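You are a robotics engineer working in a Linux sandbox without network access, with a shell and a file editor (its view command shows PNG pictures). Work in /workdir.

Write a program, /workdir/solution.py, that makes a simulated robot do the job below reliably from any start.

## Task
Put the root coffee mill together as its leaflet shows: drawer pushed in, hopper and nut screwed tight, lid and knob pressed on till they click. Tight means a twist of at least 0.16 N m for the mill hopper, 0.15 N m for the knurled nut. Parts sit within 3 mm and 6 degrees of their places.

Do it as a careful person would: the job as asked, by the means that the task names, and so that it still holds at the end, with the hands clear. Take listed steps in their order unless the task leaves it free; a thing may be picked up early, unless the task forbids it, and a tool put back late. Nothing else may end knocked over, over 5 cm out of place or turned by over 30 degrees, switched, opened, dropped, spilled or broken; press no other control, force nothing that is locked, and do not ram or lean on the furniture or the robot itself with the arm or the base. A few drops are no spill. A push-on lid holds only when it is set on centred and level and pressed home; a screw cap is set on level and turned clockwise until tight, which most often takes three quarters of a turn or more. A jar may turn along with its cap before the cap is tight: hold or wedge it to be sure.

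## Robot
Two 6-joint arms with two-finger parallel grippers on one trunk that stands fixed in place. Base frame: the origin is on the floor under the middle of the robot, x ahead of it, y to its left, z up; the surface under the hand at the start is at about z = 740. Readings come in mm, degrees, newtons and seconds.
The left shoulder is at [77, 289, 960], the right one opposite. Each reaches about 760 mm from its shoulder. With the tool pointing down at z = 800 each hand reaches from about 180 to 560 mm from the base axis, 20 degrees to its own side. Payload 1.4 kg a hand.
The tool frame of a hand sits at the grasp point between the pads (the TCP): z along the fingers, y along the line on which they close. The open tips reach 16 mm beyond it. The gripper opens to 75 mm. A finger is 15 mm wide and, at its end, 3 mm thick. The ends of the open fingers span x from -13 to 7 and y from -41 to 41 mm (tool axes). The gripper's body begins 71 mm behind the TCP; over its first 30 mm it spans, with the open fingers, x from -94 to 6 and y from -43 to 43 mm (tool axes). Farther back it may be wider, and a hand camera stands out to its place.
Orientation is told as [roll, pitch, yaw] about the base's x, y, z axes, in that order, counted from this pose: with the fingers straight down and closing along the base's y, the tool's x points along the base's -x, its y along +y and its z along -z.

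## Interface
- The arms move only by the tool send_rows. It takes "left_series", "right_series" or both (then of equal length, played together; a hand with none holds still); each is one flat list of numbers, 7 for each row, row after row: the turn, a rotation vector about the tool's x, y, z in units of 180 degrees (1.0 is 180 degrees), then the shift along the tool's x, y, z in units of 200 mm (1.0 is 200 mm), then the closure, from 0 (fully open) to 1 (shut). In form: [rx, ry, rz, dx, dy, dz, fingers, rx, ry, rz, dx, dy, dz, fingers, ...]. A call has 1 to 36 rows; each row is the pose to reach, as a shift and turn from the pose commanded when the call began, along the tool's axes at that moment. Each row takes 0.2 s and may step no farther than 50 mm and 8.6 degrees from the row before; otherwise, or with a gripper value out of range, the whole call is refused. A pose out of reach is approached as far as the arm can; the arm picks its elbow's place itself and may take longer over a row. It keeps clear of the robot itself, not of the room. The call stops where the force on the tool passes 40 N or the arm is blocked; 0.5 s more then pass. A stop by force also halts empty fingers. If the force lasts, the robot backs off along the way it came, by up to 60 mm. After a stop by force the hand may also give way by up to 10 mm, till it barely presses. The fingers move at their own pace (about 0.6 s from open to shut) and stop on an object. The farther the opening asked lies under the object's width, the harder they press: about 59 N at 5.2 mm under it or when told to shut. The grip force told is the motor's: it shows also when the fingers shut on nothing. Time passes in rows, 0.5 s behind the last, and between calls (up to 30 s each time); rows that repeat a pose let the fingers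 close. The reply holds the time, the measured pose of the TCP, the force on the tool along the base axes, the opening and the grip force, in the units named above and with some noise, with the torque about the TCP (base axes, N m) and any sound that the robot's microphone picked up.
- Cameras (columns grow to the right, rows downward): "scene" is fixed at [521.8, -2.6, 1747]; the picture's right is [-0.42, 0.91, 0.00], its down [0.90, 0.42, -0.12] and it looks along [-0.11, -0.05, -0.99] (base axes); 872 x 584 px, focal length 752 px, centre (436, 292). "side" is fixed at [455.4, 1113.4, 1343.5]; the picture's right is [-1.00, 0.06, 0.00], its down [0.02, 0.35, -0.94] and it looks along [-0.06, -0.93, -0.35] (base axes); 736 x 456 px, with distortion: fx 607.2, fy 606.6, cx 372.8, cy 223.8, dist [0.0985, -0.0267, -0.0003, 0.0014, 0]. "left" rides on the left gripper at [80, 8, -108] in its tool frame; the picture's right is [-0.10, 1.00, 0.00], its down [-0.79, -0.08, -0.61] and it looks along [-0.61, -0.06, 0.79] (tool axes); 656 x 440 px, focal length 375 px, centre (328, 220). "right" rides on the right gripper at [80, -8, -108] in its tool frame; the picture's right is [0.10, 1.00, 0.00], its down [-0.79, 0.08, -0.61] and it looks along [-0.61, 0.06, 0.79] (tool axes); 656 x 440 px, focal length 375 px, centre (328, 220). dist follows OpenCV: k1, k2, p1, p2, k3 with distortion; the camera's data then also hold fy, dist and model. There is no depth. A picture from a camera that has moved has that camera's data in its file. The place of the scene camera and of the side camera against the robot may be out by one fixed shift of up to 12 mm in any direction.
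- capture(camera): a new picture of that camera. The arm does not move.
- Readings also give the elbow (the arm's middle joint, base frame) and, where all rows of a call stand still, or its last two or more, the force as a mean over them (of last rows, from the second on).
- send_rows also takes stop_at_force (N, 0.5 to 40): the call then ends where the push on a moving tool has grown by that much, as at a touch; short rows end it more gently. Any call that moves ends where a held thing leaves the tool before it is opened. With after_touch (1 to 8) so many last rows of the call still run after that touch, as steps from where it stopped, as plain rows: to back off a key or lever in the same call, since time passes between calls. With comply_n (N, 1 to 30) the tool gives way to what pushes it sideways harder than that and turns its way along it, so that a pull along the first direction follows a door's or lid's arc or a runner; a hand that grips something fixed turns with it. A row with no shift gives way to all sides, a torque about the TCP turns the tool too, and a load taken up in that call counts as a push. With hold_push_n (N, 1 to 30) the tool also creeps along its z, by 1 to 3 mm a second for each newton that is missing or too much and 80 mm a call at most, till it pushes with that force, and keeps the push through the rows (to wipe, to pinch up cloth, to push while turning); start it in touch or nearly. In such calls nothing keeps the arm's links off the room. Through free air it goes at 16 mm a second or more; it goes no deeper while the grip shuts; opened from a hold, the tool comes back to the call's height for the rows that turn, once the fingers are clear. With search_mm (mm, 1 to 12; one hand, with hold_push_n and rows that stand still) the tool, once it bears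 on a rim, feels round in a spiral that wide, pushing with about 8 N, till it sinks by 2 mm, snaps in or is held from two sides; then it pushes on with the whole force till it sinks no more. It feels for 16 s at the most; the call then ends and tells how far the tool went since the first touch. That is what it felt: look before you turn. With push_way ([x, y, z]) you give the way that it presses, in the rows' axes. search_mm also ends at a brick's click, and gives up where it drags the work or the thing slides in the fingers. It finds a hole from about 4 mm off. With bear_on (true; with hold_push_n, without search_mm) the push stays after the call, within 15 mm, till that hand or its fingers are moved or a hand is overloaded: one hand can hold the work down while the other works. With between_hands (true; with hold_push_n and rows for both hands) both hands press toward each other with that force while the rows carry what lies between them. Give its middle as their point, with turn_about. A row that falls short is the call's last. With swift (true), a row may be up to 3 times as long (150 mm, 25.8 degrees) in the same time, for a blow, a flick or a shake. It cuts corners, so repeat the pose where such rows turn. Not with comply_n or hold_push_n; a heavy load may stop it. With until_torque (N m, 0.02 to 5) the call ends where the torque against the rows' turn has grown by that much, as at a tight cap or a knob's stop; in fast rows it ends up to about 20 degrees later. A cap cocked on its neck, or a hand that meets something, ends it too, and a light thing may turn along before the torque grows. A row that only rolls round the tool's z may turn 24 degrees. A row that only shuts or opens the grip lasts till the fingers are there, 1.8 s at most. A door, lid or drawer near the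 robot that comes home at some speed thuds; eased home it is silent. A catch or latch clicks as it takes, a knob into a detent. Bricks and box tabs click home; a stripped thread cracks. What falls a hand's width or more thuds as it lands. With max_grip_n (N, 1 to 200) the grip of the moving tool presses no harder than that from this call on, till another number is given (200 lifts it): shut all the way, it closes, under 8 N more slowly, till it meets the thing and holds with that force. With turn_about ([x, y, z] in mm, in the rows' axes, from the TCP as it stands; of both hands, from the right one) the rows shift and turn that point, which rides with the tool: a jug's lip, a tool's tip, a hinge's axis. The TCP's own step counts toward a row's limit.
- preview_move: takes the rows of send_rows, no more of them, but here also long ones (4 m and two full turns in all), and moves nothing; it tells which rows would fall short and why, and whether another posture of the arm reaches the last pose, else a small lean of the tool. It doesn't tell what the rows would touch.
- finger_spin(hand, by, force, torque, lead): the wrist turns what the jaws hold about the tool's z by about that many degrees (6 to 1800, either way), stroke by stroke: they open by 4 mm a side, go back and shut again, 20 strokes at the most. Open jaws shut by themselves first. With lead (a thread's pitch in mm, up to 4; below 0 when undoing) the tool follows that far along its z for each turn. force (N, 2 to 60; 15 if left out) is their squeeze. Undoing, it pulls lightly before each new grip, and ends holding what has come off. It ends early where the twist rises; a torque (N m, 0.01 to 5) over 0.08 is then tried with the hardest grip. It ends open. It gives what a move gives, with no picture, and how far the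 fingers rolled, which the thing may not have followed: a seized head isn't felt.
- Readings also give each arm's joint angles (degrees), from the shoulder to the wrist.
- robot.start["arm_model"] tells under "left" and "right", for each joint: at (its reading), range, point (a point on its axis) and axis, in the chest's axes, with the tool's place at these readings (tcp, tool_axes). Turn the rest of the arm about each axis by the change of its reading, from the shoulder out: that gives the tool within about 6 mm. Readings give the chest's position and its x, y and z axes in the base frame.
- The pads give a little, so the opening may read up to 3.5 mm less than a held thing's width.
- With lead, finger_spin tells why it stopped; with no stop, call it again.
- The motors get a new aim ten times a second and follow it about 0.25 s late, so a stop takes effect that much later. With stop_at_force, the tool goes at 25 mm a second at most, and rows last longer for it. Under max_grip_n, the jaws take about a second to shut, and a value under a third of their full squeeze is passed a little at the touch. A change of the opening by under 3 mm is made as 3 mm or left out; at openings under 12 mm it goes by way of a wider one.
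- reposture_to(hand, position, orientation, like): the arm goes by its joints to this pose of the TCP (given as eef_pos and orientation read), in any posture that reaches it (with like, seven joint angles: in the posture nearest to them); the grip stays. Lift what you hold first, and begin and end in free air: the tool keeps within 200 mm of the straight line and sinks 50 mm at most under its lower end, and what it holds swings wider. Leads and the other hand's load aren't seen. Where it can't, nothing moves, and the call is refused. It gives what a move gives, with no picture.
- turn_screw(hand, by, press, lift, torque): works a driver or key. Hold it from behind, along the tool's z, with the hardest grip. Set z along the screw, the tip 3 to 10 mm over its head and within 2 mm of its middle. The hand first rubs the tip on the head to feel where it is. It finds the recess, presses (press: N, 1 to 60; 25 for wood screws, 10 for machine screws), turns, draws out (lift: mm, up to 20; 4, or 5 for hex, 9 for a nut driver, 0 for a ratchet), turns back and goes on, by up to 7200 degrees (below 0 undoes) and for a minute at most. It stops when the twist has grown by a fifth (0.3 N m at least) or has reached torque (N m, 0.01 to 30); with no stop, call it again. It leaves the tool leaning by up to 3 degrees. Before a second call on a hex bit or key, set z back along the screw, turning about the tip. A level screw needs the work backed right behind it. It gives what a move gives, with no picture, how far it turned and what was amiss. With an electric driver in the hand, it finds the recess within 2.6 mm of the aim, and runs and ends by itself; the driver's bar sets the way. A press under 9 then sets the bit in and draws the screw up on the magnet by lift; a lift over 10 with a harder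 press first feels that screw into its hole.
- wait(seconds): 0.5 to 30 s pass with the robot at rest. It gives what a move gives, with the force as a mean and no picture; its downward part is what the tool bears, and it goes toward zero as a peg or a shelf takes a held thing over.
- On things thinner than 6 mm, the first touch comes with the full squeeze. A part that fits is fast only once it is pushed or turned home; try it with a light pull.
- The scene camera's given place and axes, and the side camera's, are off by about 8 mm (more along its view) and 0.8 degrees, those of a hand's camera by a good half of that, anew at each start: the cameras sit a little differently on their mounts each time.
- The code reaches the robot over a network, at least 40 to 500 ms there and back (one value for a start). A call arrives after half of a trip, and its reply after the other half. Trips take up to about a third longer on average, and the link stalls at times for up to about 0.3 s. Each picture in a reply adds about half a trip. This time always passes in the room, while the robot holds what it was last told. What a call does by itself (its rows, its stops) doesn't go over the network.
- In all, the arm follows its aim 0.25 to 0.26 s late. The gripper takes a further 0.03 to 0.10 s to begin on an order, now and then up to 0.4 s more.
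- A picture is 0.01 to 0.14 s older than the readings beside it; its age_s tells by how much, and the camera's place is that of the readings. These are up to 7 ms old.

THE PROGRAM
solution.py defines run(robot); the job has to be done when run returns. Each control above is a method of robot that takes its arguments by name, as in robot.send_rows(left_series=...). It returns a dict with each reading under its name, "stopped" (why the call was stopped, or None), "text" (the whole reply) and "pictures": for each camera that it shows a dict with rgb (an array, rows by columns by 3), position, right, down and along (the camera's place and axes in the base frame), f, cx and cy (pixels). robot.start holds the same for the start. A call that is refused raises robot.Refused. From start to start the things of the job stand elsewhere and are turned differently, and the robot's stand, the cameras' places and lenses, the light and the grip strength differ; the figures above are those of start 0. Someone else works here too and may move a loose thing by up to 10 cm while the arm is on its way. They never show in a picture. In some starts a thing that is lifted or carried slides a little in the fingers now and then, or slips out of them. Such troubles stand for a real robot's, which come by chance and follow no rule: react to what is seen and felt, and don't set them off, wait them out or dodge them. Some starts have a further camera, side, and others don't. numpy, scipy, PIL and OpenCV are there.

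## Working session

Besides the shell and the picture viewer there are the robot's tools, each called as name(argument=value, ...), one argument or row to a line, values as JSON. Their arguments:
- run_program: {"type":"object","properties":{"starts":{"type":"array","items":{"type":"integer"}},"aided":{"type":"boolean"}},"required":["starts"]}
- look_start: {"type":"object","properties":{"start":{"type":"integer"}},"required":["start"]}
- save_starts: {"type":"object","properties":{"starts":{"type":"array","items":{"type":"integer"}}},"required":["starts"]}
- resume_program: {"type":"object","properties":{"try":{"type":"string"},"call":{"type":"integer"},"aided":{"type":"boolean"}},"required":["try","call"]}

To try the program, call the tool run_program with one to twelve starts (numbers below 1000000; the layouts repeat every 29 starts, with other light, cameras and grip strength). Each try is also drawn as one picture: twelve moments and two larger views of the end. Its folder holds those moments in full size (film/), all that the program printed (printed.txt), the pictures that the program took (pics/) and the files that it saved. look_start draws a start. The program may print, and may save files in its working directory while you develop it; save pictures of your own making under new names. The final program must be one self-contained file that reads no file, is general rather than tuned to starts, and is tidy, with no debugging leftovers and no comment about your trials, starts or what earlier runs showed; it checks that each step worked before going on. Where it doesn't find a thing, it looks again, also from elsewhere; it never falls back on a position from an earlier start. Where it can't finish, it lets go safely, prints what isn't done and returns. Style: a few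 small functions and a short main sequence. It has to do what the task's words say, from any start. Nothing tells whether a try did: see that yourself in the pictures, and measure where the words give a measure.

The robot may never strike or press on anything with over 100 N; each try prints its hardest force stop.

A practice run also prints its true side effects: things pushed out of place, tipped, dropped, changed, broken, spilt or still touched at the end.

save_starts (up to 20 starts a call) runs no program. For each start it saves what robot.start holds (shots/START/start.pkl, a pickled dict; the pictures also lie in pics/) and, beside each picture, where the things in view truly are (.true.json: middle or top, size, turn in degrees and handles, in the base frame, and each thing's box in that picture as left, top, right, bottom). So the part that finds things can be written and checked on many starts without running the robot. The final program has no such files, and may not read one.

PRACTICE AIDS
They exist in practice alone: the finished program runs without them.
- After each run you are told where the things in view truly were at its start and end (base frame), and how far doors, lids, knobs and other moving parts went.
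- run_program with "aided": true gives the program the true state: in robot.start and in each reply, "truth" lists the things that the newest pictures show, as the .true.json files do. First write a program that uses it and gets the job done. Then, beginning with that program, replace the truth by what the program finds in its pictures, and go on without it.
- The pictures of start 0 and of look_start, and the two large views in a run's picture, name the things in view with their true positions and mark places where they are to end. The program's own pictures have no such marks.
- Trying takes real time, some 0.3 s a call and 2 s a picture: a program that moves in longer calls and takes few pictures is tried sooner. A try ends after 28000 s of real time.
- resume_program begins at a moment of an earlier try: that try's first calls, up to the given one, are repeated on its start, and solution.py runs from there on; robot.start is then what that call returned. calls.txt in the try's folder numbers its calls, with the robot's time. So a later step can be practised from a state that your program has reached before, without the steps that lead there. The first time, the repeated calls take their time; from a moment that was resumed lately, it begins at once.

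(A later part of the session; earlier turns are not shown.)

```bash
cd /workdir; cat src/6_plan.py
```

```text
# ---------------------------------------------------------------- choosing grips and ways

HEADINGS = tuple(range(0, 360, 15))
# Leans of the hand as (pitch about its closing line, tilt of that line).
LEANS = np.array([(pitch, 0) for pitch in np.arange(-30, 61, 7.5)])
TIGHT_LEANS = np.array([(pitch, tilt) for pitch in np.arange(-35, 63, 2.5) for tilt in (-12, 0, 12)])


@dataclass(frozen=True)
class Hold:
    """Where the finger tips take a part: height over its base, width there, place along its x, usable headings."""
    tip: float
    width: float
    x: float = 0.0
    headings: tuple = HEADINGS
    fits: bool = True    # whether the part can be fitted with this hold, or only moved

    @property
    def opening(self):
        return min(self.width + 14, 75)

    def tool(self, lean, heading):
        """TCP pose in the part's frame, the fingers leaning toward the heading."""
        pitch, tilt = np.moveaxis(lean, -1, 0)
        tip = self.tip + self.opening / 2 * abs(np.sin(np.radians(tilt)))
        corner = np.where(pitch < -10, -8.5, 6), 0, np.where(pitch < -10, 13.5, 16)
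        ahead = np.where(pitch < -10, -3, 5 - pitch / 9)
        return (shift(self.x, 0, tip) @ spin('z', heading) @ spin('x', tilt) @ shift(-ahead) @ spin('y', -pitch)
                @ DOWN @ inv(shift(*corner)))


HOLDS = {'drawer': [Hold(10, 58, 28.7, (0, 180)), Hold(25.5, 6, 28.7, (90, 270)), Hold(18, 4, -47, (90, 270), False),
                    Hold(16, 50, -33, (0, 180), False)],
         'spindle': [Hold(55, 12)], 'burr': [Hold(7, 38)], 'hopper': [Hold(22, 58), Hold(35, 58, fits=False)],
         'lid': [Hold(10.5, 26)], 'spacer': [Hold(1.5, 22)], 'nut': [Hold(3.5, 25)], 'knob': [Hold(11, 24)],
         'crank': [Hold(1, 20, 0, (0, 180)), Hold(9.5, 6, 65.5, (90, 270), False)]}
# Where each part is let go in the mill's frame, and from how far it comes in.
SEATS = {'drawer': (shift(48, 0, 13), (60, 0, 0)), 'spindle': (shift(z=64.2), (0, 0, 34)),
         'burr': (shift(z=82), (0, 0, 95)), 'hopper': (shift(z=80), (0, 0, 97)), 'lid': (shift(z=125), (0, 0, 53)),
         'spacer': (shift(z=142.7), (0, 0, 35)), 'crank': (upright(0, 0, 153, 90), (0, 0, 25)),
         'nut': (shift(z=161), (0, 0, 18)), 'knob': (shift(0, PIN, 160), (0, 0, 28))}
CAPS, FIRST_STROKE = ('hopper', 'nut'), 45
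FINGERTIP = shift(-8, 0, 13)
IN_THE_WAY, DETOUR = 8.0, 2.5


@dataclass
class Carry:
    """One way to take a part and put it down; blockers are the loose parts that are in its way."""
    cost: float = np.inf
    name: str = ''
    arm: Arm = None
    hold: Hold = None
    lean: np.ndarray = None
    heading: float = 0.0
    goal: np.ndarray = None
    blockers: tuple = ()

    @property
    def tool(self):
        return self.hold.tool(self.lean, self.heading)


@dataclass
class Stroke:
    """One way to turn a cap: the TCP pose in the cap's frame where a stroke begins, and its angle."""
    cost: float
    arm: Arm
    tool: np.ndarray
    angle: float


def cheapest(options):
    return min(options, key=lambda option: option.cost, default=Carry())


class Planner:
    """Rates grips and ways by the arms' reach and the room around the hand."""

    def __init__(self, bench, arms):
        self.bench, self.arms = bench, arms

    def rate_poses(self, tools, gap, way, without):
        """Cost of TCP poses and of a straight way from them, and their blockers, for each arm."""
        poses = np.array([shift(*share * np.array(way)) @ tools for share in (0, 0.5, 1)])
        costs, blockers = [], []
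        for arm in self.arms:
            q = arm.joints_for(poses)
            reach = room_to_limits(q).min(0)
            cost = (q[0, ..., 4] / 70) ** 2 + (q[0, ..., 5] / 110) ** 2 + 4 * np.maximum(1 - reach / 24, 0) ** 2
            cost[reach < 3] = np.inf
            blockers.append({})
            for thing, found in self.bench.room(poses[:, reach >= 3], hand_points(gap, arm.mount), without).items():
                room = np.full(cost.shape, 30.0)
                room[reach >= 3] = found.min(0)
                cramped = 2 * np.maximum(1 - room / 8, 0) ** 2
                if thing in self.bench.loose and thing != 'spindle':
                    blockers[-1][thing] = room < 0
                    cost += np.where(room < 0, IN_THE_WAY, cramped)
                else:
                    cost += np.where(room < -3, np.inf, cramped * (thing not in self.bench.fitted or room < 0))
            costs.append(cost)
        return np.array(costs), blockers

    def rate(self, name, hold, leans, pose, way):
        """Ratings for holding a part at a pose, by arm, lean and heading."""
        tools = pose @ hold.tool(leans[:, None], np.array(hold.headings))
        costs, blockers = self.rate_poses(tools, hold.opening, way, [name])
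        return costs + (abs(leans) @ (1 / 30, 1 / 5) + (leans[:, 0] < 0))[:, None], blockers

    def rate_on_table(self, name, hold, leans, pose):
        return self.rate(name, hold, leans, pose, (0, 0, 22 if name == 'spindle' else 3))

    def seat(self, name):
        return self.bench.mill @ SEATS[name][0]

    def rate_at_seat(self, name):
        """Ratings at the seat for the holds that can fit the part; a steep hand sees the seat best."""
        goal, way = self.seat(name), self.bench.mill[:3, :3] @ SEATS[name][1]
        ratings = {hold: self.rate(name, hold, LEANS, goal, way) for hold in HOLDS[name] if hold.fits}
        turns = range(FIRST_STROKE // 15 + 1 if name in CAPS else 1)
        return {hold: (np.mean([np.roll(cost, turn, -1) for turn in turns], 0) + abs(LEANS[:, :1]) / 30, blockers)
                for hold, (cost, blockers) in ratings.items()}

    def join(self, name, hold, leans, taking, putting, goal):
        """The cheapest carry; a part may arrive turned by any of its symmetries."""
        turn = np.subtract.outer(hold.headings, hold.headings)
        cost = taking[0][..., :, None] + putting[0][..., None, :] + np.where(turn % PERIOD.get(name, 15), np.inf, 0)
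        arm, lean, take, put = np.unravel_index(cost.argmin(), cost.shape)
        blockers = [thing for found, heading in ((taking[1][arm], take), (putting[1][arm], put))
                    for thing in found if found[thing][lean, heading]]
        return Carry(cost.min(), name, self.arms[arm], hold, leans[lean], hold.headings[take],
                     goal @ spin('z', -turn[take, put]), blockers)

    def direct(self, name, pose, seating):
        takings = {hold: self.rate_on_table(name, hold, LEANS, pose) for hold in seating}
        return cheapest(self.join(name, hold, LEANS, takings[hold], seating[hold], self.seat(name)) for hold in seating)

    def free_spots(self, name, keep_free):
        """Poses on bare table for a part, the handiest first."""
        bench, corners = self.bench, corners_of(SHAPES[name])
        middle = (corners[:, 0].min() + corners[:, 0].max()) / 2
        size = norm(corners[:, :2] - (middle, 0), axis=1).max()
        spots, bare = bench.bare_spots()
        room = np.min(list(bench.distances(spots[:, None] + circle(size, 5, count=8)[:, :3], [name]).values()), (0, 2))
        free = norm(spots[:, None, :2] - keep_free[:, :2], axis=2).min(1, initial=1e3)
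        spots = spots[(bare > size + 10) & (room > 18) & (free > size + 15)]
        reach = np.min([norm(spots[:, :2] - SHOULDER[arm.side][:2], axis=1) for arm in self.arms], 0)
        order = np.argsort(abs(reach - 380) + 0.5 * norm(spots - bench.loose[name][:3, 3], axis=1))
        yaws = np.arange(0, 360, 30) if name in PERIOD else np.zeros(1)
        return [upright(*spot, yaw=yaws) @ shift(-middle) for spot in spots[order[::len(order) // 50 + 1]]]

    def aside(self, name, seating, keep_free):
        """The best carry to a bare spot, counting the later way from there to the seat."""
        takings = []
        for hold in HOLDS[name]:
            cost = self.rate_on_table(name, hold, TIGHT_LEANS, self.bench.loose[name])[0].min((0, 2))
            leans = TIGHT_LEANS[[i for i in np.argsort(cost)[:12] if cost[i] < np.inf]]
            if len(leans):
                takings.append((hold, leans, self.rate_on_table(name, hold, leans, self.bench.loose[name])))
        best = Carry()
        for count, poses in enumerate(self.free_spots(name, keep_free) if takings else ()):
            for pose in poses:
                later = min(self.direct(name, pose, seating).cost, 30) + DETOUR
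                for hold, leans, taking in takings if later < best.cost else ():
                    carry = self.join(name, hold, leans, taking, self.rate_on_table(name, hold, leans, pose), pose)
                    carry.cost += later
                    best = cheapest([best, carry])
            if count > 10 and best.cost < count:
                break
        return best

    def next_carry(self, name):
        """What to move next so that a part gets to its seat: the part itself, or what is in its way."""
        bench, keep_free = self.bench, np.zeros((0, 3))
        seating = self.rate_at_seat(name)
        carry = self.direct(name, bench.loose[name], seating)
        if name == 'drawer':
            keep_free = apply(bench.mill, [(x, y, 12) for x in range(55, 170, 10) for y in range(-30, 31, 10)])
            carry.blockers += [thing for thing, room in bench.distances(keep_free, [name, 'spindle']).items()
                               if thing in bench.loose and room.min() < 8]
        if name != 'spindle' and carry.cost > min(cost.min() for cost, _ in seating.values()) + 4:
            carry = cheapest([carry, self.aside(name, seating, keep_free)])
        waiting = [name]
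        while carry.cost < np.inf and set(carry.blockers) - set(waiting):
            hand = hand_points(carry.hold.opening, carry.arm.mount)[0]
            points = np.vstack([apply(pose @ carry.tool, hand) for pose in (bench.loose[carry.name], carry.goal)])
            keep_free = np.vstack([keep_free, points[points[:, 2] < TABLE + 60]])
            waiting.append(min(set(carry.blockers) - set(waiting)))
            carry = self.aside(waiting[-1], self.rate_at_seat(waiting[-1]), keep_free)
        if carry.cost == np.inf:
            raise Trouble(f'there is no way to take the {waiting[-1]}')
        return carry

    def drawer_push(self):
        """The arm and the TCP pose with which open fingertips touch the shut drawer beside its knob."""
        mill = self.bench.mill
        tools = np.array([mill @ upright(50.5, 0, 30, 180 + turn) @ spin('y', -pitch) @ DOWN @ inv(FINGERTIP)
                          for pitch in (35, 45, 52, 60) for turn in (0, -15, 15)])
        cost = self.rate_poses(tools, 30, 40 * mill[:3, 0], ['drawer'])[0] + np.tile((0, 3, 3), 4)
        if cost.min() == np.inf:
            raise Trouble('there is no way to push the drawer')
        arm, tool = np.unravel_index(cost.argmin(), cost.shape)
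        return self.arms[arm], tools[tool]

    def rate_turning(self, name):
        """TCP poses in a cap's frame by lean and heading, and their cost for each arm."""
        hold, leans = HOLDS[name][0], LEANS[LEANS[:, 0] >= 0]
        return hold.tool(leans[:, None], np.array(HEADINGS)), self.rate(name, hold, leans, self.seat(name), (0, 0, 20))[0]

    def widest_stroke(self, tools, cost):
        steps = np.arange(2, 9)
        along = np.array([np.roll(cost, step, -1) for step in range(steps[-1] + 1)])
        total = np.array([(along[:step + 1].mean(0) + along[:step + 1].max(0)) / 2 + 30 / step for step in steps])
        step, arm, lean, heading = np.unravel_index(total.argmin(), total.shape)
        return Stroke(total.min(), self.arms[arm], tools[lean, heading], 15 * steps[step])

    def stroke(self, name):
        stroke = self.widest_stroke(*self.rate_turning(name))
        if stroke.cost == np.inf:
            raise Trouble(f'there is no way to turn the {name}')
        return stroke

    def crank_stop(self):
        """A stroke for the nut, and a pose in which the other hand's shut fingers stand in the crank's way."""
        bench, (tools, turning) = self.bench, self.rate_turning('nut')
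        place, turn, pitch = (grid.ravel() for grid in np.meshgrid(range(0, 360, 12), (-25, 0, 25), (60, 72, 84)))
        places = bench.fitted['crank'][None] @ spin('z', place)
        places[:, :3, :3] = spin('z', yaw_of(places))[:, :3, :3]
        stops = [places @ upright(60, aside, 13, 180 + turn) @ spin('y', -pitch) @ DOWN for aside in (10, -20)]
        costs = self.rate_poses(stops[0], 0, (0, 0, 30), ['crank'])[0] + abs(turn) / 15
        costs[:, abs(wrap(place + 9)) < 30] = np.inf
        points = apply(self.seat('nut') @ tools, hand_points(HOLDS['nut'][0].opening, self.arms[0].mount)[0])
        best = Stroke(np.inf, None, None, 0), None
        for other, stop in np.argwhere(costs < 6):
            local = np.vstack([apply(inv(poses[stop]), points.reshape(-1, 3)) for poses in stops])
            room = np.min([solid.distance(local) for solid in SHUT_HAND], 0).reshape(2, *points.shape[:3]).min((0, 3))
            cost = turning + costs[other, stop] + np.where(room < 12, np.inf, 4 * np.maximum(1 - room / 30, 0))
            cost[other] = np.inf
            best = min(best, (self.widest_stroke(tools, cost), stops[0][stop]), key=lambda option: option[0].cost)
        if best[1] is None:
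            raise Trouble('there is no way to hold the crank')
        return best

    def route(self, arm, goal, load, without=()):
        """Joint path up, across and down to a pose, as low as leaves room; load are the held part's points."""
        points, needed = hand_points(arm.gap, arm.mount)
        hand = np.vstack([points, load]), np.r_[needed, np.ones(len(load))]
        ends, best = (arm.pose, goal), (-np.inf, None)
        for level in max(end[2, 3] for end in ends) + np.arange(0, 281, 20):
            up, down = (arm.raised(end, np.linspace(0, level - end[2, 3], 6)) for end in ends)
            path = np.vstack([up[1:-1], np.linspace(up[-1], down[-1], 30), down[-2::-1]])
            poses = arm.pose_at(np.vstack([arm.q, path]))
            room = np.min([*self.bench.room(poses, hand, without).values(),
                           apply(poses, hand[0])[..., 2].min(1) - TABLE - 30], 0)
            gone = np.r_[0, np.cumsum(step_sizes(poses) @ (1, 2))]
            wanted = np.minimum(np.minimum(room[0] + 0.12 * gone, room[-1] + 0.12 * (gone[-1] - gone)), 18)
            best = max(best, ((room - wanted).min(), path), key=lambda option: option[0])
            if best[0] > -2:
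                break
        return best[1]

    def viewpoint(self, arm, target, distance, without=()):
        """The steepest pose from which the hand camera has a free view of a point."""
        heading = bearing(target - SHOULDER[arm.side])
        turn, pitch, far = (grid.ravel() for grid in np.meshgrid(range(-60, 61, 15), range(-20, 60, 5), (1, 1.3, 1.6)))
        poses = spin('z', heading + turn) @ spin('y', -pitch) @ DOWN
        aimed = apply(poses @ arm.mount, far[:, None, None] * distance * np.array([0, -0.2, 1]))[:, 0]
        poses = shift(*(target - aimed).T) @ poses
        room = np.min(list(self.bench.room(poses, hand_points(75, arm.mount)).values()), 0)
        q = arm.joints_for(poses)
        good = (room > 22) & (room_to_limits(q) > 5) & (poses[:, 2, 3] > TABLE + 70)
        cost = abs(pitch) / 30 + abs(turn) / 60 + 2 * far + np.maximum(50 - q[:, 2], 0) / 15
        around = target + circle(15, 0, count=8)[:, :3]
        covered = [hidden(around, eye, self.bench.things(without).values()).mean()
                   for eye in (poses[good] @ arm.mount)[:, :3, 3]]
        if not covered:
            raise Trouble(f'the {arm.side} hand cannot look there')
        return poses[good][np.argmin(cost[good] + 8 * np.array(covered))]
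```

```bash
cd /workdir; cat src/7_hands.py
```

```text
# ---------------------------------------------------------------- taking and carrying

PARK = {'left': np.array([75.0, -10, 95, 80, 0, 0]), 'right': np.array([-75.0, -10, 95, 80, 0, 0])}
FIXED = spread(0.05, 0.05, 0.05, 0.05, 0.05, 0.05)
FIRM_GRIP, SLID_GRIP = spread(1, 0.5, 1, 0.4, 1.3, 0.4), spread(3, 0.7, 3, 1, 5, 1.5)
ON_MILL = {'drawer': spread(4, 0.5, 0.5, 0.1, 0.1, 0.5), 'crank': spread(0.4, 0.4, 2, 1, 3, 3),
           'spindle': spread(0.5, 0.5, 3, 1, 1, 3), 'knob': spread(1, 3, 3, 1, 1, 0.01)}


def on_table(name, place, turn):
    """Freedom of a part that stands on the table."""
    return spread(place, place, 0.2, 0.1, 0.1, turn if name in PERIOD else 0.01)


class Hands:
    """Both arms at the bench; one works while the other is parked."""

    def __init__(self, robot):
        self.robot, self.arms = robot, [Arm(robot, side) for side in SHOULDER]
        for arm in self.arms:
            arm.calibrate_camera()
            arm.follow([arm.raised(arm.pose, [1070 - arm.pose[2, 3]])[0], PARK[arm.side]], speed=40)
        self.held = self.carry = self.gripped = self.in_hand = self.origin = None
        self.bench = Bench(self.overview())
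        self.planner = Planner(self.bench, self.arms)
        self.bench.survey(self.bench.overview, list(SHAPES))
        for arm in self.arms:
            self.align(arm)

    def overview(self):
        return View(self.robot.capture(camera='scene')['pictures']['scene'])

    def survey(self):
        """Finds the loose parts anew with the scene camera."""
        self.withdraw()
        self.bench.overview = self.overview()
        self.bench.survey(self.bench.overview, [name for name in SHAPES if name not in self.bench.fitted])

    def travel(self, goal):
        load = apply(self.in_hand, corners_of(SHAPES[self.held])) if self.held else np.zeros((0, 3))
        self.arm.follow(self.planner.route(self.arm, goal, load))

    def park(self):
        if abs(self.arm.q - PARK[self.arm.side]).max() > 8:
            self.travel(self.arm.pose_at(PARK[self.arm.side]))

    def use(self, arm):
        if arm is not self.arm and self.arm is not self.bench.guard:
            self.park()
        self.arm = arm

    def withdraw(self):
        """Parks the working arm, then the one that stands guard."""
        if self.bench.guard:
            self.use(self.bench.guard)
            self.bench.guard = None
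        self.park()

    def align(self, arm):
        """Lets an arm learn its errors from views of the mill."""
        bench = self.bench
        self.use(arm)
        for distance in (300, 200):
            self.travel(self.planner.viewpoint(arm, bench.mill[:3, 3] + (0, 0, 60), distance, ['mill']))
            view = arm.look()
            guess = search(view, MILL_FROM_ABOVE, bench.mill[:2, 3], 90, 180)[0][1]
            guess = guess @ spin('z', -90 * round(yaw_of(inv(bench.mill) @ guess) / 90))
            if not self.see_mill(view, guess):
                raise Trouble(f'the {arm.side} camera does not see the mill')

    def in_view(self, without):
        """What may hide things from the camera."""
        held = [(SHAPES[self.held], self.arm.pose @ self.in_hand)] if self.held else []
        return held + list(self.bench.things([*without, 'shelf', 'leaflet']).values())

    def see_mill(self, view, guess=None, unsure=()):
        """Corrects the arm's errors by the mill and those of its parts whose place is sure."""
        bench = self.bench
        sure = [name for name in bench.fitted if name not in (*unsure, 'crank', 'knob')]
        return self.arm.observe(view, bench.assembly(sure), bench.mill, FIXED, self.in_view(['mill', *sure]), guess) is not None

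    def see_fitted(self, name, view=None, swing=180):
        """Measures a part on the mill and gives its pose in the mill's frame; None if it is not seen there."""
        arm, bench = self.arm, self.bench
        if view is None:
            view = arm.look()
            self.see_mill(view, unsure=[name])
        shape, pose, others = SHAPES[name], bench.fitted[name], self.in_view([name])
        if name == 'crank':
            turned = [bench.about_axis(turn) @ pose @ spin('y', dip) for turn in range(-swing, swing, 3) for dip in (-7, 0, 7)]
            pose = max(turned, key=lambda option: confirmed(view, shape, option, others))
        pose = arm.observe(view, shape, pose, ON_MILL.get(name, spread(0.6, 0.6, 3, 1, 1, 0.01)), others)
        if pose is None:
            return None
        bench.fitted[name] = pose
        return inv(bench.mill) @ pose

    def see_part(self, name, radius):
        """Measures where a loose part stands, seeking it first within the radius."""
        arm, bench, view = self.arm, self.bench, self.arm.look()
        self.see_mill(view)
        shape, pose = SHAPES[name], bench.loose[name]
        if name == 'spindle':
            shape, pose = BLOCK + [Placed(shape, shift(z=2))], bench.block
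        others = self.in_view([name, 'block'])
        if radius:
            found = search(view, SPINDLE_IN_BLOCK if name == 'spindle' else shape, pose[:2, 3], radius, PERIOD.get(name, 0))
            if not found or found[0][0] < 0.3:
                raise Trouble(f'the {name} is not where it was')
            turn = wrap(yaw_of(found[0][1]) - yaw_of(pose), PERIOD[name]) if name in PERIOD else 0
            guesses = [upright(*found[0][1][:2, 3], yaw=yaw_of(pose) + turn + more)
                       for more in (range(-45, 45, 15) if name == 'spindle' else [0])]
            fits = [fit(view, shape, guess, on_table(name, 4, 6), others) for guess in guesses]
            pose = max(fits, key=lambda found: found.support).pose
        if not radius and len(edges_in_view(view, shape, pose, others)) < 40:
            return
        pose = arm.observe(view, shape, pose, on_table(name, 3, 3), others)
        if pose is None:
            raise Trouble(f'the {name} is not where it was')
        bench.put(name, upright(*pose[:2, 3], yaw=yaw_of(pose)))

    def fit_held(self, view, in_hand, slack):
        """Fits the held part; slack is how it may have moved, in tool axes."""
        follow = to_vector(inv(in_hand) @ np.array([from_vector(step) for step in np.eye(6)]) @ in_hand).T
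        follow[5] *= self.held in PERIOD
        doubt = follow @ slack @ follow.T + FIXED
        return fit(view, SHAPES[self.held], self.arm.pose @ in_hand, doubt, self.in_view([])[1:])

    def see_held(self, view):
        """Measures how the part sits in the fingers, where it may have slid or tipped."""
        found, slid = (self.fit_held(view, self.gripped, slack) for slack in (FIRM_GRIP, SLID_GRIP))
        if max(found.support, slid.support) < 0.45:
            drops = np.arange(3, corners_of(SHAPES[self.held])[:, 2].max() - self.carry.hold.tip, 6)
            guesses = [shift(z=10) @ spin('y', tip) @ shift(z=-10) @ self.gripped @ shift(z=-drop)
                       for drop in drops for tip in (-10, 0, 10)]
            slid = max([slid] + [self.fit_held(view, guess, SLID_GRIP) for guess in guesses], key=lambda f: f.support)
        if slid.support > max(found.support + 0.06, 0.36):
            found, self.gripped = slid, inv(self.arm.pose) @ slid.pose
        if found.support < 0.3:
            raise Trouble(f'the {self.held} has shifted in the fingers')
        self.in_hand = inv(self.arm.pose) @ found.pose

    def inspect(self, name):
        """Looks at a loose part from near; tells how far it is from where it was thought to be."""
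        place = self.bench.loose[name][:3, 3]
        self.travel(self.planner.viewpoint(self.arm, place + (0, 0, 12), 190, [name]))
        self.see_part(name, 40)
        return norm(self.bench.loose[name][:3, 3] - place)

    def grip(self, name, hold, force=200):
        self.arm.set_gap(0, max_grip_n=force)
        if abs(self.arm.gap - hold.width + 1.5) > 3.5:
            raise Trouble(f'the fingers missed the {name}')

    def take(self, carry):
        arm, bench, name = self.arm, self.bench, carry.name
        arm.set_gap(carry.hold.opening)
        above = corners_of(SHAPES[name])[:, 2].max() - carry.hold.tip + 10
        self.travel(shift(z=np.clip(above, 20, 30)) @ bench.loose[name] @ carry.tool)
        self.see_part(name, 0)
        grip = bench.loose[name] @ carry.tool
        arm.move(grip)
        self.see_part(name, 0)
        arm.settle(bench.loose[name] @ carry.tool, (1.5, 1.5, 1.5), tries=4)
        self.in_hand = self.gripped = inv(arm.pose) @ bench.loose[name]
        self.grip(name, carry.hold)
        self.held, self.carry = name, carry
        self.origin = bench.loose.pop(name)
        for _ in range(3):
            missing = self.origin[2, 3] + 25 - (arm.pose @ self.in_hand)[2, 3]
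            if missing > 7:
                arm.lift(missing)
                self.see_held(arm.look())

    def carry_to(self, goal):
        self.travel(goal @ inv(self.in_hand))

    def locate(self):
        """Measures the held part against the mill and gives its pose in the mill's frame."""
        view = self.arm.look()
        self.see_mill(view)
        self.see_held(view)
        if self.held == 'knob':
            self.see_fitted('crank', view, 12)
        return inv(self.bench.mill) @ self.arm.pose @ self.in_hand

    def line_up(self, goal, within):
        """Brings the held part to a pose at the mill, by sight."""
        for _ in range(5):
            self.locate()
            if self.arm.is_at(goal, self.in_hand, within):
                break
            self.arm.move(goal, self.in_hand)

    def release(self):
        """Opens the fingers and tells where the part was left."""
        pose = self.arm.pose @ self.in_hand
        self.arm.relax()
        self.arm.set_gap(self.carry.hold.opening)
        self.held = None
        return pose

    def put_down(self, goal):
        name, arm = self.held, self.arm
        self.carry_to(shift(z=20) @ goal)
        arm.move(shift(z=-2) @ goal, self.in_hand, free=False)
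        pose = self.release()
        self.bench.put(name, upright(*pose[:2, 3], yaw=yaw_of(pose)))
        arm.lift(25)

    def recover(self):
        """Puts back what is still held, withdraws and looks anew."""
        arm = self.arm
        if self.held and arm.gap > 2:
            arm.lift(30)
            if self.held == 'spindle':
                return
            self.put_down(self.origin)
        else:
            self.held = None
            arm.set_gap(min(arm.gap + 14, 75))
            arm.lift(30)
        self.survey()
```

```bash
cd /workdir; cat src/8_job.py
```

```text
# ---------------------------------------------------------------- the steps of the job

UP = np.array([0, 0, 1.0])
# Heights over the table at which a part can catch on its way down, and last the one at which it rests.
LEDGES = {'spindle': (80, 64.2), 'burr': (88.5, 82), 'hopper': (93, 86), 'lid': (167.7, 159.6, 153.5, 127.5),
          'spacer': (167.7, 159.6, 153.5, 142.7), 'crank': (167.7, 159.6, 152.8), 'nut': (171, 167),
          'knob': (178.5, 166)}
# Where to try next when it has caught: along and across the line of sight, and turned.
SEEKING = [(0, 0, 0), (0, 0, 0), (1, 0, 5), (-1, 0, -5), (0, 1, 0), (0, -1, 0), (2, 0, 10), (-2, 0, -10),
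           (1, 1, 5), (-1, -1, -5), (1, -1, 0), (-1, 1, 0)]
SNUG, TIGHT = 0.2, 0.42    # N m; the second is a reading, of which up to 0.2 is the wrist's own friction
SQUEEZE = {'hopper': 20, 'nut': 40}


def at_height(pose, height):
    return shift(z=TABLE + height - pose[2, 3]) @ pose


def fetch(hands, name):
    """Takes a part and brings it before its seat, having set aside what is in the way."""
    for _ in range(10):
        if hands.held:
            hands.carry_to(shift(*hands.bench.mill[:3, :3] @ SEATS[name][1]) @ hands.carry.goal)
            return
        carry = hands.planner.next_carry(name)
        hands.use(carry.arm)
        if hands.inspect(carry.name) < 12:
            hands.take(carry)
            if carry.goal[2, 3] < TABLE + 5:
                hands.put_down(carry.goal)
    raise Trouble(f'the way for the {name} could not be cleared')


def goal_of(hands, name):
    """Where the held part belongs; the knob follows the crank's pin."""
    goal = hands.carry.goal
    if name == 'knob':
        return upright(*apply(hands.bench.fitted['crank'], [(PIN, 0, 22)])[0, :2], goal[2, 3], yaw_of(goal))
    return goal


def sink(hands, aim, ledges):
    """Lowers the held part, leaning on it a little where it catches; tells at which height it ends."""
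    for depth in np.linspace(ledges[0], ledges[-1] - 5, int((ledges[0] - ledges[-1]) / 22) + 2)[1:]:
        for lean in (0, 12):
            hands.arm.move(at_height(aim, depth - lean), hands.in_hand, speed=2.5, free=False)
            height = hands.locate()[2, 3]
            if height < depth + 7.5:
                break
        else:
            break
    return height


def lower(hands, name):
    """Lets the held part down onto its seat; where it catches, lifts it and tries a little aside."""
    arm, ledges, first = hands.arm, np.array(LEDGES[name]), LEDGES[name][0]
    if hands.locate()[2, 3] > first + 30:
        hands.line_up(at_height(goal_of(hands, name), 176), (2, 4, 2))
        arm.move(at_height(goal_of(hands, name), first + 9), hands.in_hand, speed=6)
    beyond = 0.0
    for along, across, turn in SEEKING:
        goal = goal_of(hands, name)
        sight = goal[:3, 3] - (arm.pose @ arm.mount)[:3, 3]
        step, turn = (1.7, 0) if ledges[0] == first else (0.9, turn * (name == 'crank'))
        aside = apply(spin('z', bearing(sight)), [(step * along - beyond, step * across, 0)])[0]
        aim = shift(*aside) @ goal @ spin('z', turn)
        hands.line_up(at_height(aim, ledges[0] + 6), (0.9, 3.5, 1.2))
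        height = sink(hands, aim, ledges)
        ledges = ledges[abs(ledges - height).argmin():]
        if len(ledges) == 1:
            return
        if ledges[0] == first:
            beyond = np.clip(0.7 * (height - first) * norm(sight[:2]) / max(-sight[2], 50), -1.5, 1.5)
        arm.move(at_height(aim, ledges[0] + 6), hands.in_hand, speed=4)
    raise Trouble(f'the {name} does not go on')


def leave(hands, name):
    """Lets a part go on the mill and lifts the hand off it."""
    if hands.held:
        hands.bench.fitted[name] = hands.release()
    hands.arm.lift(35)


def check(hands, name, seat):
    """Looks whether a part sits on its seat, given in the mill's frame."""
    bench = hands.bench
    pose = hands.see_fitted(name)
    if pose is None or norm(pose[:3, 3] - seat[:3, 3]) > 2:
        middle = apply(bench.mill @ seat, corners_of(SHAPES[name])).max(0) * UP + (bench.mill @ seat)[:3, 3] * (1, 1, 0)
        hands.travel(hands.planner.viewpoint(hands.arm, middle, 160, [name]))
        pose = hands.see_fitted(name)
    if pose is None:
        del bench.fitted[name]
        raise Trouble(f'the {name} is not on the mill')
    if norm(pose[:3, 3] - seat[:3, 3]) > 2.5 or tilt_of(pose) > (12 if name == 'crank' else 5):
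        raise Trouble(f'the {name} is not home')
    if name not in ('crank', 'knob'):
        bench.fitted[name] = bench.mill @ seat @ spin('z', 90 * round(yaw_of(inv(seat) @ pose) / 90))


def reach(hands, name, tool, hold):
    """Brings the open hand around a part on the mill; tool is the TCP pose in the frame of its seat."""
    arm, bench = hands.arm, hands.bench
    arm.set_gap(hold.opening)
    for above in (25, 0):
        grip = upright(*bench.fitted[name][:3, 3], yaw_of(bench.mill)) @ tool
        if above:
            hands.travel(shift(z=above) @ grip)
        else:
            arm.move(grip)
        hands.see_fitted(name)
    arm.settle(upright(*bench.fitted[name][:3, 3], yaw_of(bench.mill)) @ tool, (2, 2.5, 2))


def bring(hands, name):
    """Has a part in hand on its seat: fetches it, or takes hold again where an earlier go left it."""
    bench, carry = hands.bench, hands.carry
    if name not in bench.fitted:
        fetch(hands, name)
        lower(hands, name)
        return
    hands.use(carry.arm)
    reach(hands, name, spin('z', yaw_of(inv(bench.mill) @ carry.goal)) @ carry.tool, carry.hold)
    hands.grip(name, carry.hold)
    hands.held, hands.in_hand = name, inv(hands.arm.pose) @ upright(*bench.fitted.pop(name)[:3, 3], yaw_of(carry.goal))
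    hands.gripped = hands.in_hand
    if hands.locate()[2, 3] > LEDGES[name][-1] + 2:
        lower(hands, name)


def set_on(hands, name):
    bring(hands, name)
    leave(hands, name)
    check(hands, name, shift(z=-2 * (name == 'burr')) @ SEATS[name][0])


def press_on(hands, name):
    """Sets a part on and presses it, harder and harder, till it clicks."""
    bring(hands, name)
    arm = hands.arm
    rest, place = arm.command, arm.pose @ hands.in_hand
    for force in range(4, 45, 4):
        stopped = arm.play(np.linspace(arm.command, rest + arm.preload(-force * UP, hands.in_hand), 5)[1:])
        gone = difference(arm.pose @ hands.in_hand, place)
        if stopped or arm.reply.get('heard') or norm(gone[:2]) > 15 or gone[2] < -20:
            break
    if not stopped:
        arm.play(np.linspace(arm.command, rest, 8)[1:])
    hands.locate()
    leave(hands, name)
    check(hands, name, SEATS[name][0])


def slide_in(hands, name):
    """Slides the drawer in as far as the grip allows, then pushes it home with the fingertips."""
    bench, out = hands.bench, hands.bench.mill[:3, 0]
    home = shift(19, 0, 11.2)
    if name not in bench.fitted:
        fetch(hands, name)
        goal = hands.carry.goal
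        hands.line_up(shift(*51 * out) @ goal, (0.9, 1.2, 0.8))
        hands.arm.move(shift(*35 * out) @ goal, hands.in_hand, speed=3, free=False)
        if hands.locate()[0, 3] > SEATS[name][0][0, 3] + 42:
            raise Trouble('the drawer does not go in')
        hands.arm.move(shift(z=-1.5) @ goal, hands.in_hand, speed=5, free=False)
        hands.locate()
        leave(hands, name)
    arm, tool = hands.planner.drawer_push()
    hands.use(arm)
    arm.set_gap(30)
    hands.travel(shift(*(bench.fitted[name][:3, 3] - (bench.mill @ home)[:3, 3]) @ out * out + 16 * out) @ tool)
    hands.see_mill(arm.look(), unsure=[name])
    arm.move(shift(*-2 * out) @ tool, speed=4, free=False)
    rest = arm.command
    arm.play(np.linspace(rest, rest + arm.preload(-7 * out, FINGERTIP), 7)[1:])
    arm.play(np.linspace(arm.command, rest, 5)[1:])
    arm.move(shift(*30 * out) @ tool)
    bench.fitted[name] = bench.mill @ home
    hands.travel(hands.planner.viewpoint(arm, apply(bench.mill, [(52, 0, 35)])[0], 170, [name]))
    check(hands, name, home)


def turning(hands, angle, step):
    """Commands that turn the hand about the spindle, bearing lightly down."""
    arm = hands.arm
    turns = hands.bench.about_axis(np.linspace(0, angle, int(abs(angle) / step) + 2)[1:])
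    return arm.joints_for(turns @ arm.pose) + arm.droop + arm.preload(-4 * UP)


def twist(hands, angle):
    """Turns what the fingers hold; tells whether its resistance ended the stroke."""
    aims = turning(hands, angle, 5)
    return bool(hands.arm.play([*aims, aims[-1] - hands.arm.preload(-4 * UP)], until_torque=SNUG))


def pull_tight(hands, angle):
    """Turns on in small steps; tells whether the twist got high enough."""
    arm = hands.arm
    for aim in turning(hands, angle, 3):
        if arm.play([aim]) or arm.twist > TIGHT:
            break
    tight = arm.twist > TIGHT
    arm.relax()
    return tight


def tighten(hands, name, stroke):
    """Screws a cap down stroke by stroke, and pulls it tight once it resists."""
    arm, hold, bench, snug = stroke.arm, HOLDS[name][0], hands.bench, False
    hands.use(arm)
    reach(hands, name, stroke.tool, hold)
    for _ in range(int(3600 / stroke.angle)):
        hands.grip(name, hold, SQUEEZE[name])
        tight = snug and pull_tight(hands, -min(stroke.angle, 60))
        snug = not snug and twist(hands, -stroke.angle)
        arm.set_gap(hold.opening)
        height = bench.fitted[name][2, 3] - TABLE
        if tight and height < SEATS[name][0][2, 3] + 1.8:
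            return leave(hands, name)
        grip = at_height(bench.mill, height) @ stroke.tool
        arm.move(grip, speed=30)
        if hands.see_fitted(name) is None:
            raise Trouble(f'the {name} is not seen')
        arm.settle(grip, (2.5, 3, 3))
    raise Trouble(f'the {name} does not screw down')


def start_thread(hands, name):
    """Sets a cap on and gives it its first part of a turn."""
    if name not in hands.bench.fitted:
        bring(hands, name)
        twist(hands, -FIRST_STROKE)
        leave(hands, name)


def screw_hopper(hands, name):
    start_thread(hands, name)
    tighten(hands, name, hands.planner.stroke(name))
    check(hands, name, SEATS[name][0])


def crank_direction(hands):
    """How far the crank is turned from the leaflet's direction."""
    pose = hands.see_fitted('crank')
    if pose is None:
        hands.travel(hands.planner.viewpoint(hands.arm, hands.bench.mill[:3, 3] + 157 * UP, 200, ['crank', 'nut']))
        pose = hands.see_fitted('crank')
    if pose is None:
        raise Trouble('the crank is not seen')
    return wrap(yaw_of(pose) - yaw_of(SEATS['crank'][0]))


def screw_nut(hands, name):
    """The spindle turns along with the nut, so the other hand stops the crank meanwhile."""
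    start_thread(hands, name)
    crank_direction(hands)
    stroke, stop = hands.planner.crank_stop()
    guard = next(arm for arm in hands.arms if arm is not stroke.arm)
    hands.use(guard)
    guard.set_gap(0)
    hands.travel(shift(z=30) @ stop)
    hands.see_mill(guard.look(), unsure=[name])
    guard.move(stop)
    hands.see_mill(guard.look(), unsure=[name])
    guard.settle(stop, (3, 3, 3))
    hands.bench.guard = guard
    tighten(hands, name, stroke)
    check(hands, name, SEATS[name][0])
    hands.withdraw()
    guard.set_gap(40)


def aim_crank(hands, name):
    """Turns the crank by the tight nut to where the leaflet shows it."""
    stroke, hold = hands.planner.stroke('nut'), HOLDS['nut'][0]
    hands.use(stroke.arm)
    hands.travel(hands.planner.viewpoint(hands.arm, hands.bench.mill[:3, 3] + 157 * UP, 200, ['crank', 'nut']))
    for _ in range(7):
        angle = np.clip(-crank_direction(hands), -stroke.angle, stroke.angle)
        if abs(angle) < 2:
            return
        reach(hands, 'nut', spin('z', -(stroke.angle + angle) / 2) @ stroke.tool, hold)
        hands.grip('nut', hold, SQUEEZE['nut'])
        twist(hands, angle)
        hands.arm.set_gap(hold.opening)
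        leave(hands, 'nut')
    raise Trouble('the crank does not turn to its place')


STEPS = [(slide_in, 'drawer'), (set_on, 'spindle'), (set_on, 'burr'), (screw_hopper, 'hopper'), (press_on, 'lid'),
         (set_on, 'spacer'), (set_on, 'crank'), (screw_nut, 'nut'), (aim_crank, 'crank'), (press_on, 'knob')]


def attempt(hands, step, name):
    """Does a step; after a trouble it recovers and tries again."""
    for count in range(5):
        try:
            if count:
                hands.recover()
            return step(hands, name)
        except Trouble as trouble:
            print(f'{name}: {trouble}')
    raise Trouble(f'the {name} could not be fitted')


def run(robot):
    hands = Hands(robot)
    try:
        for step, name in STEPS:
            attempt(hands, step, name)
    except Trouble as trouble:
        print('Not done:', trouble)
    hands.withdraw()
```

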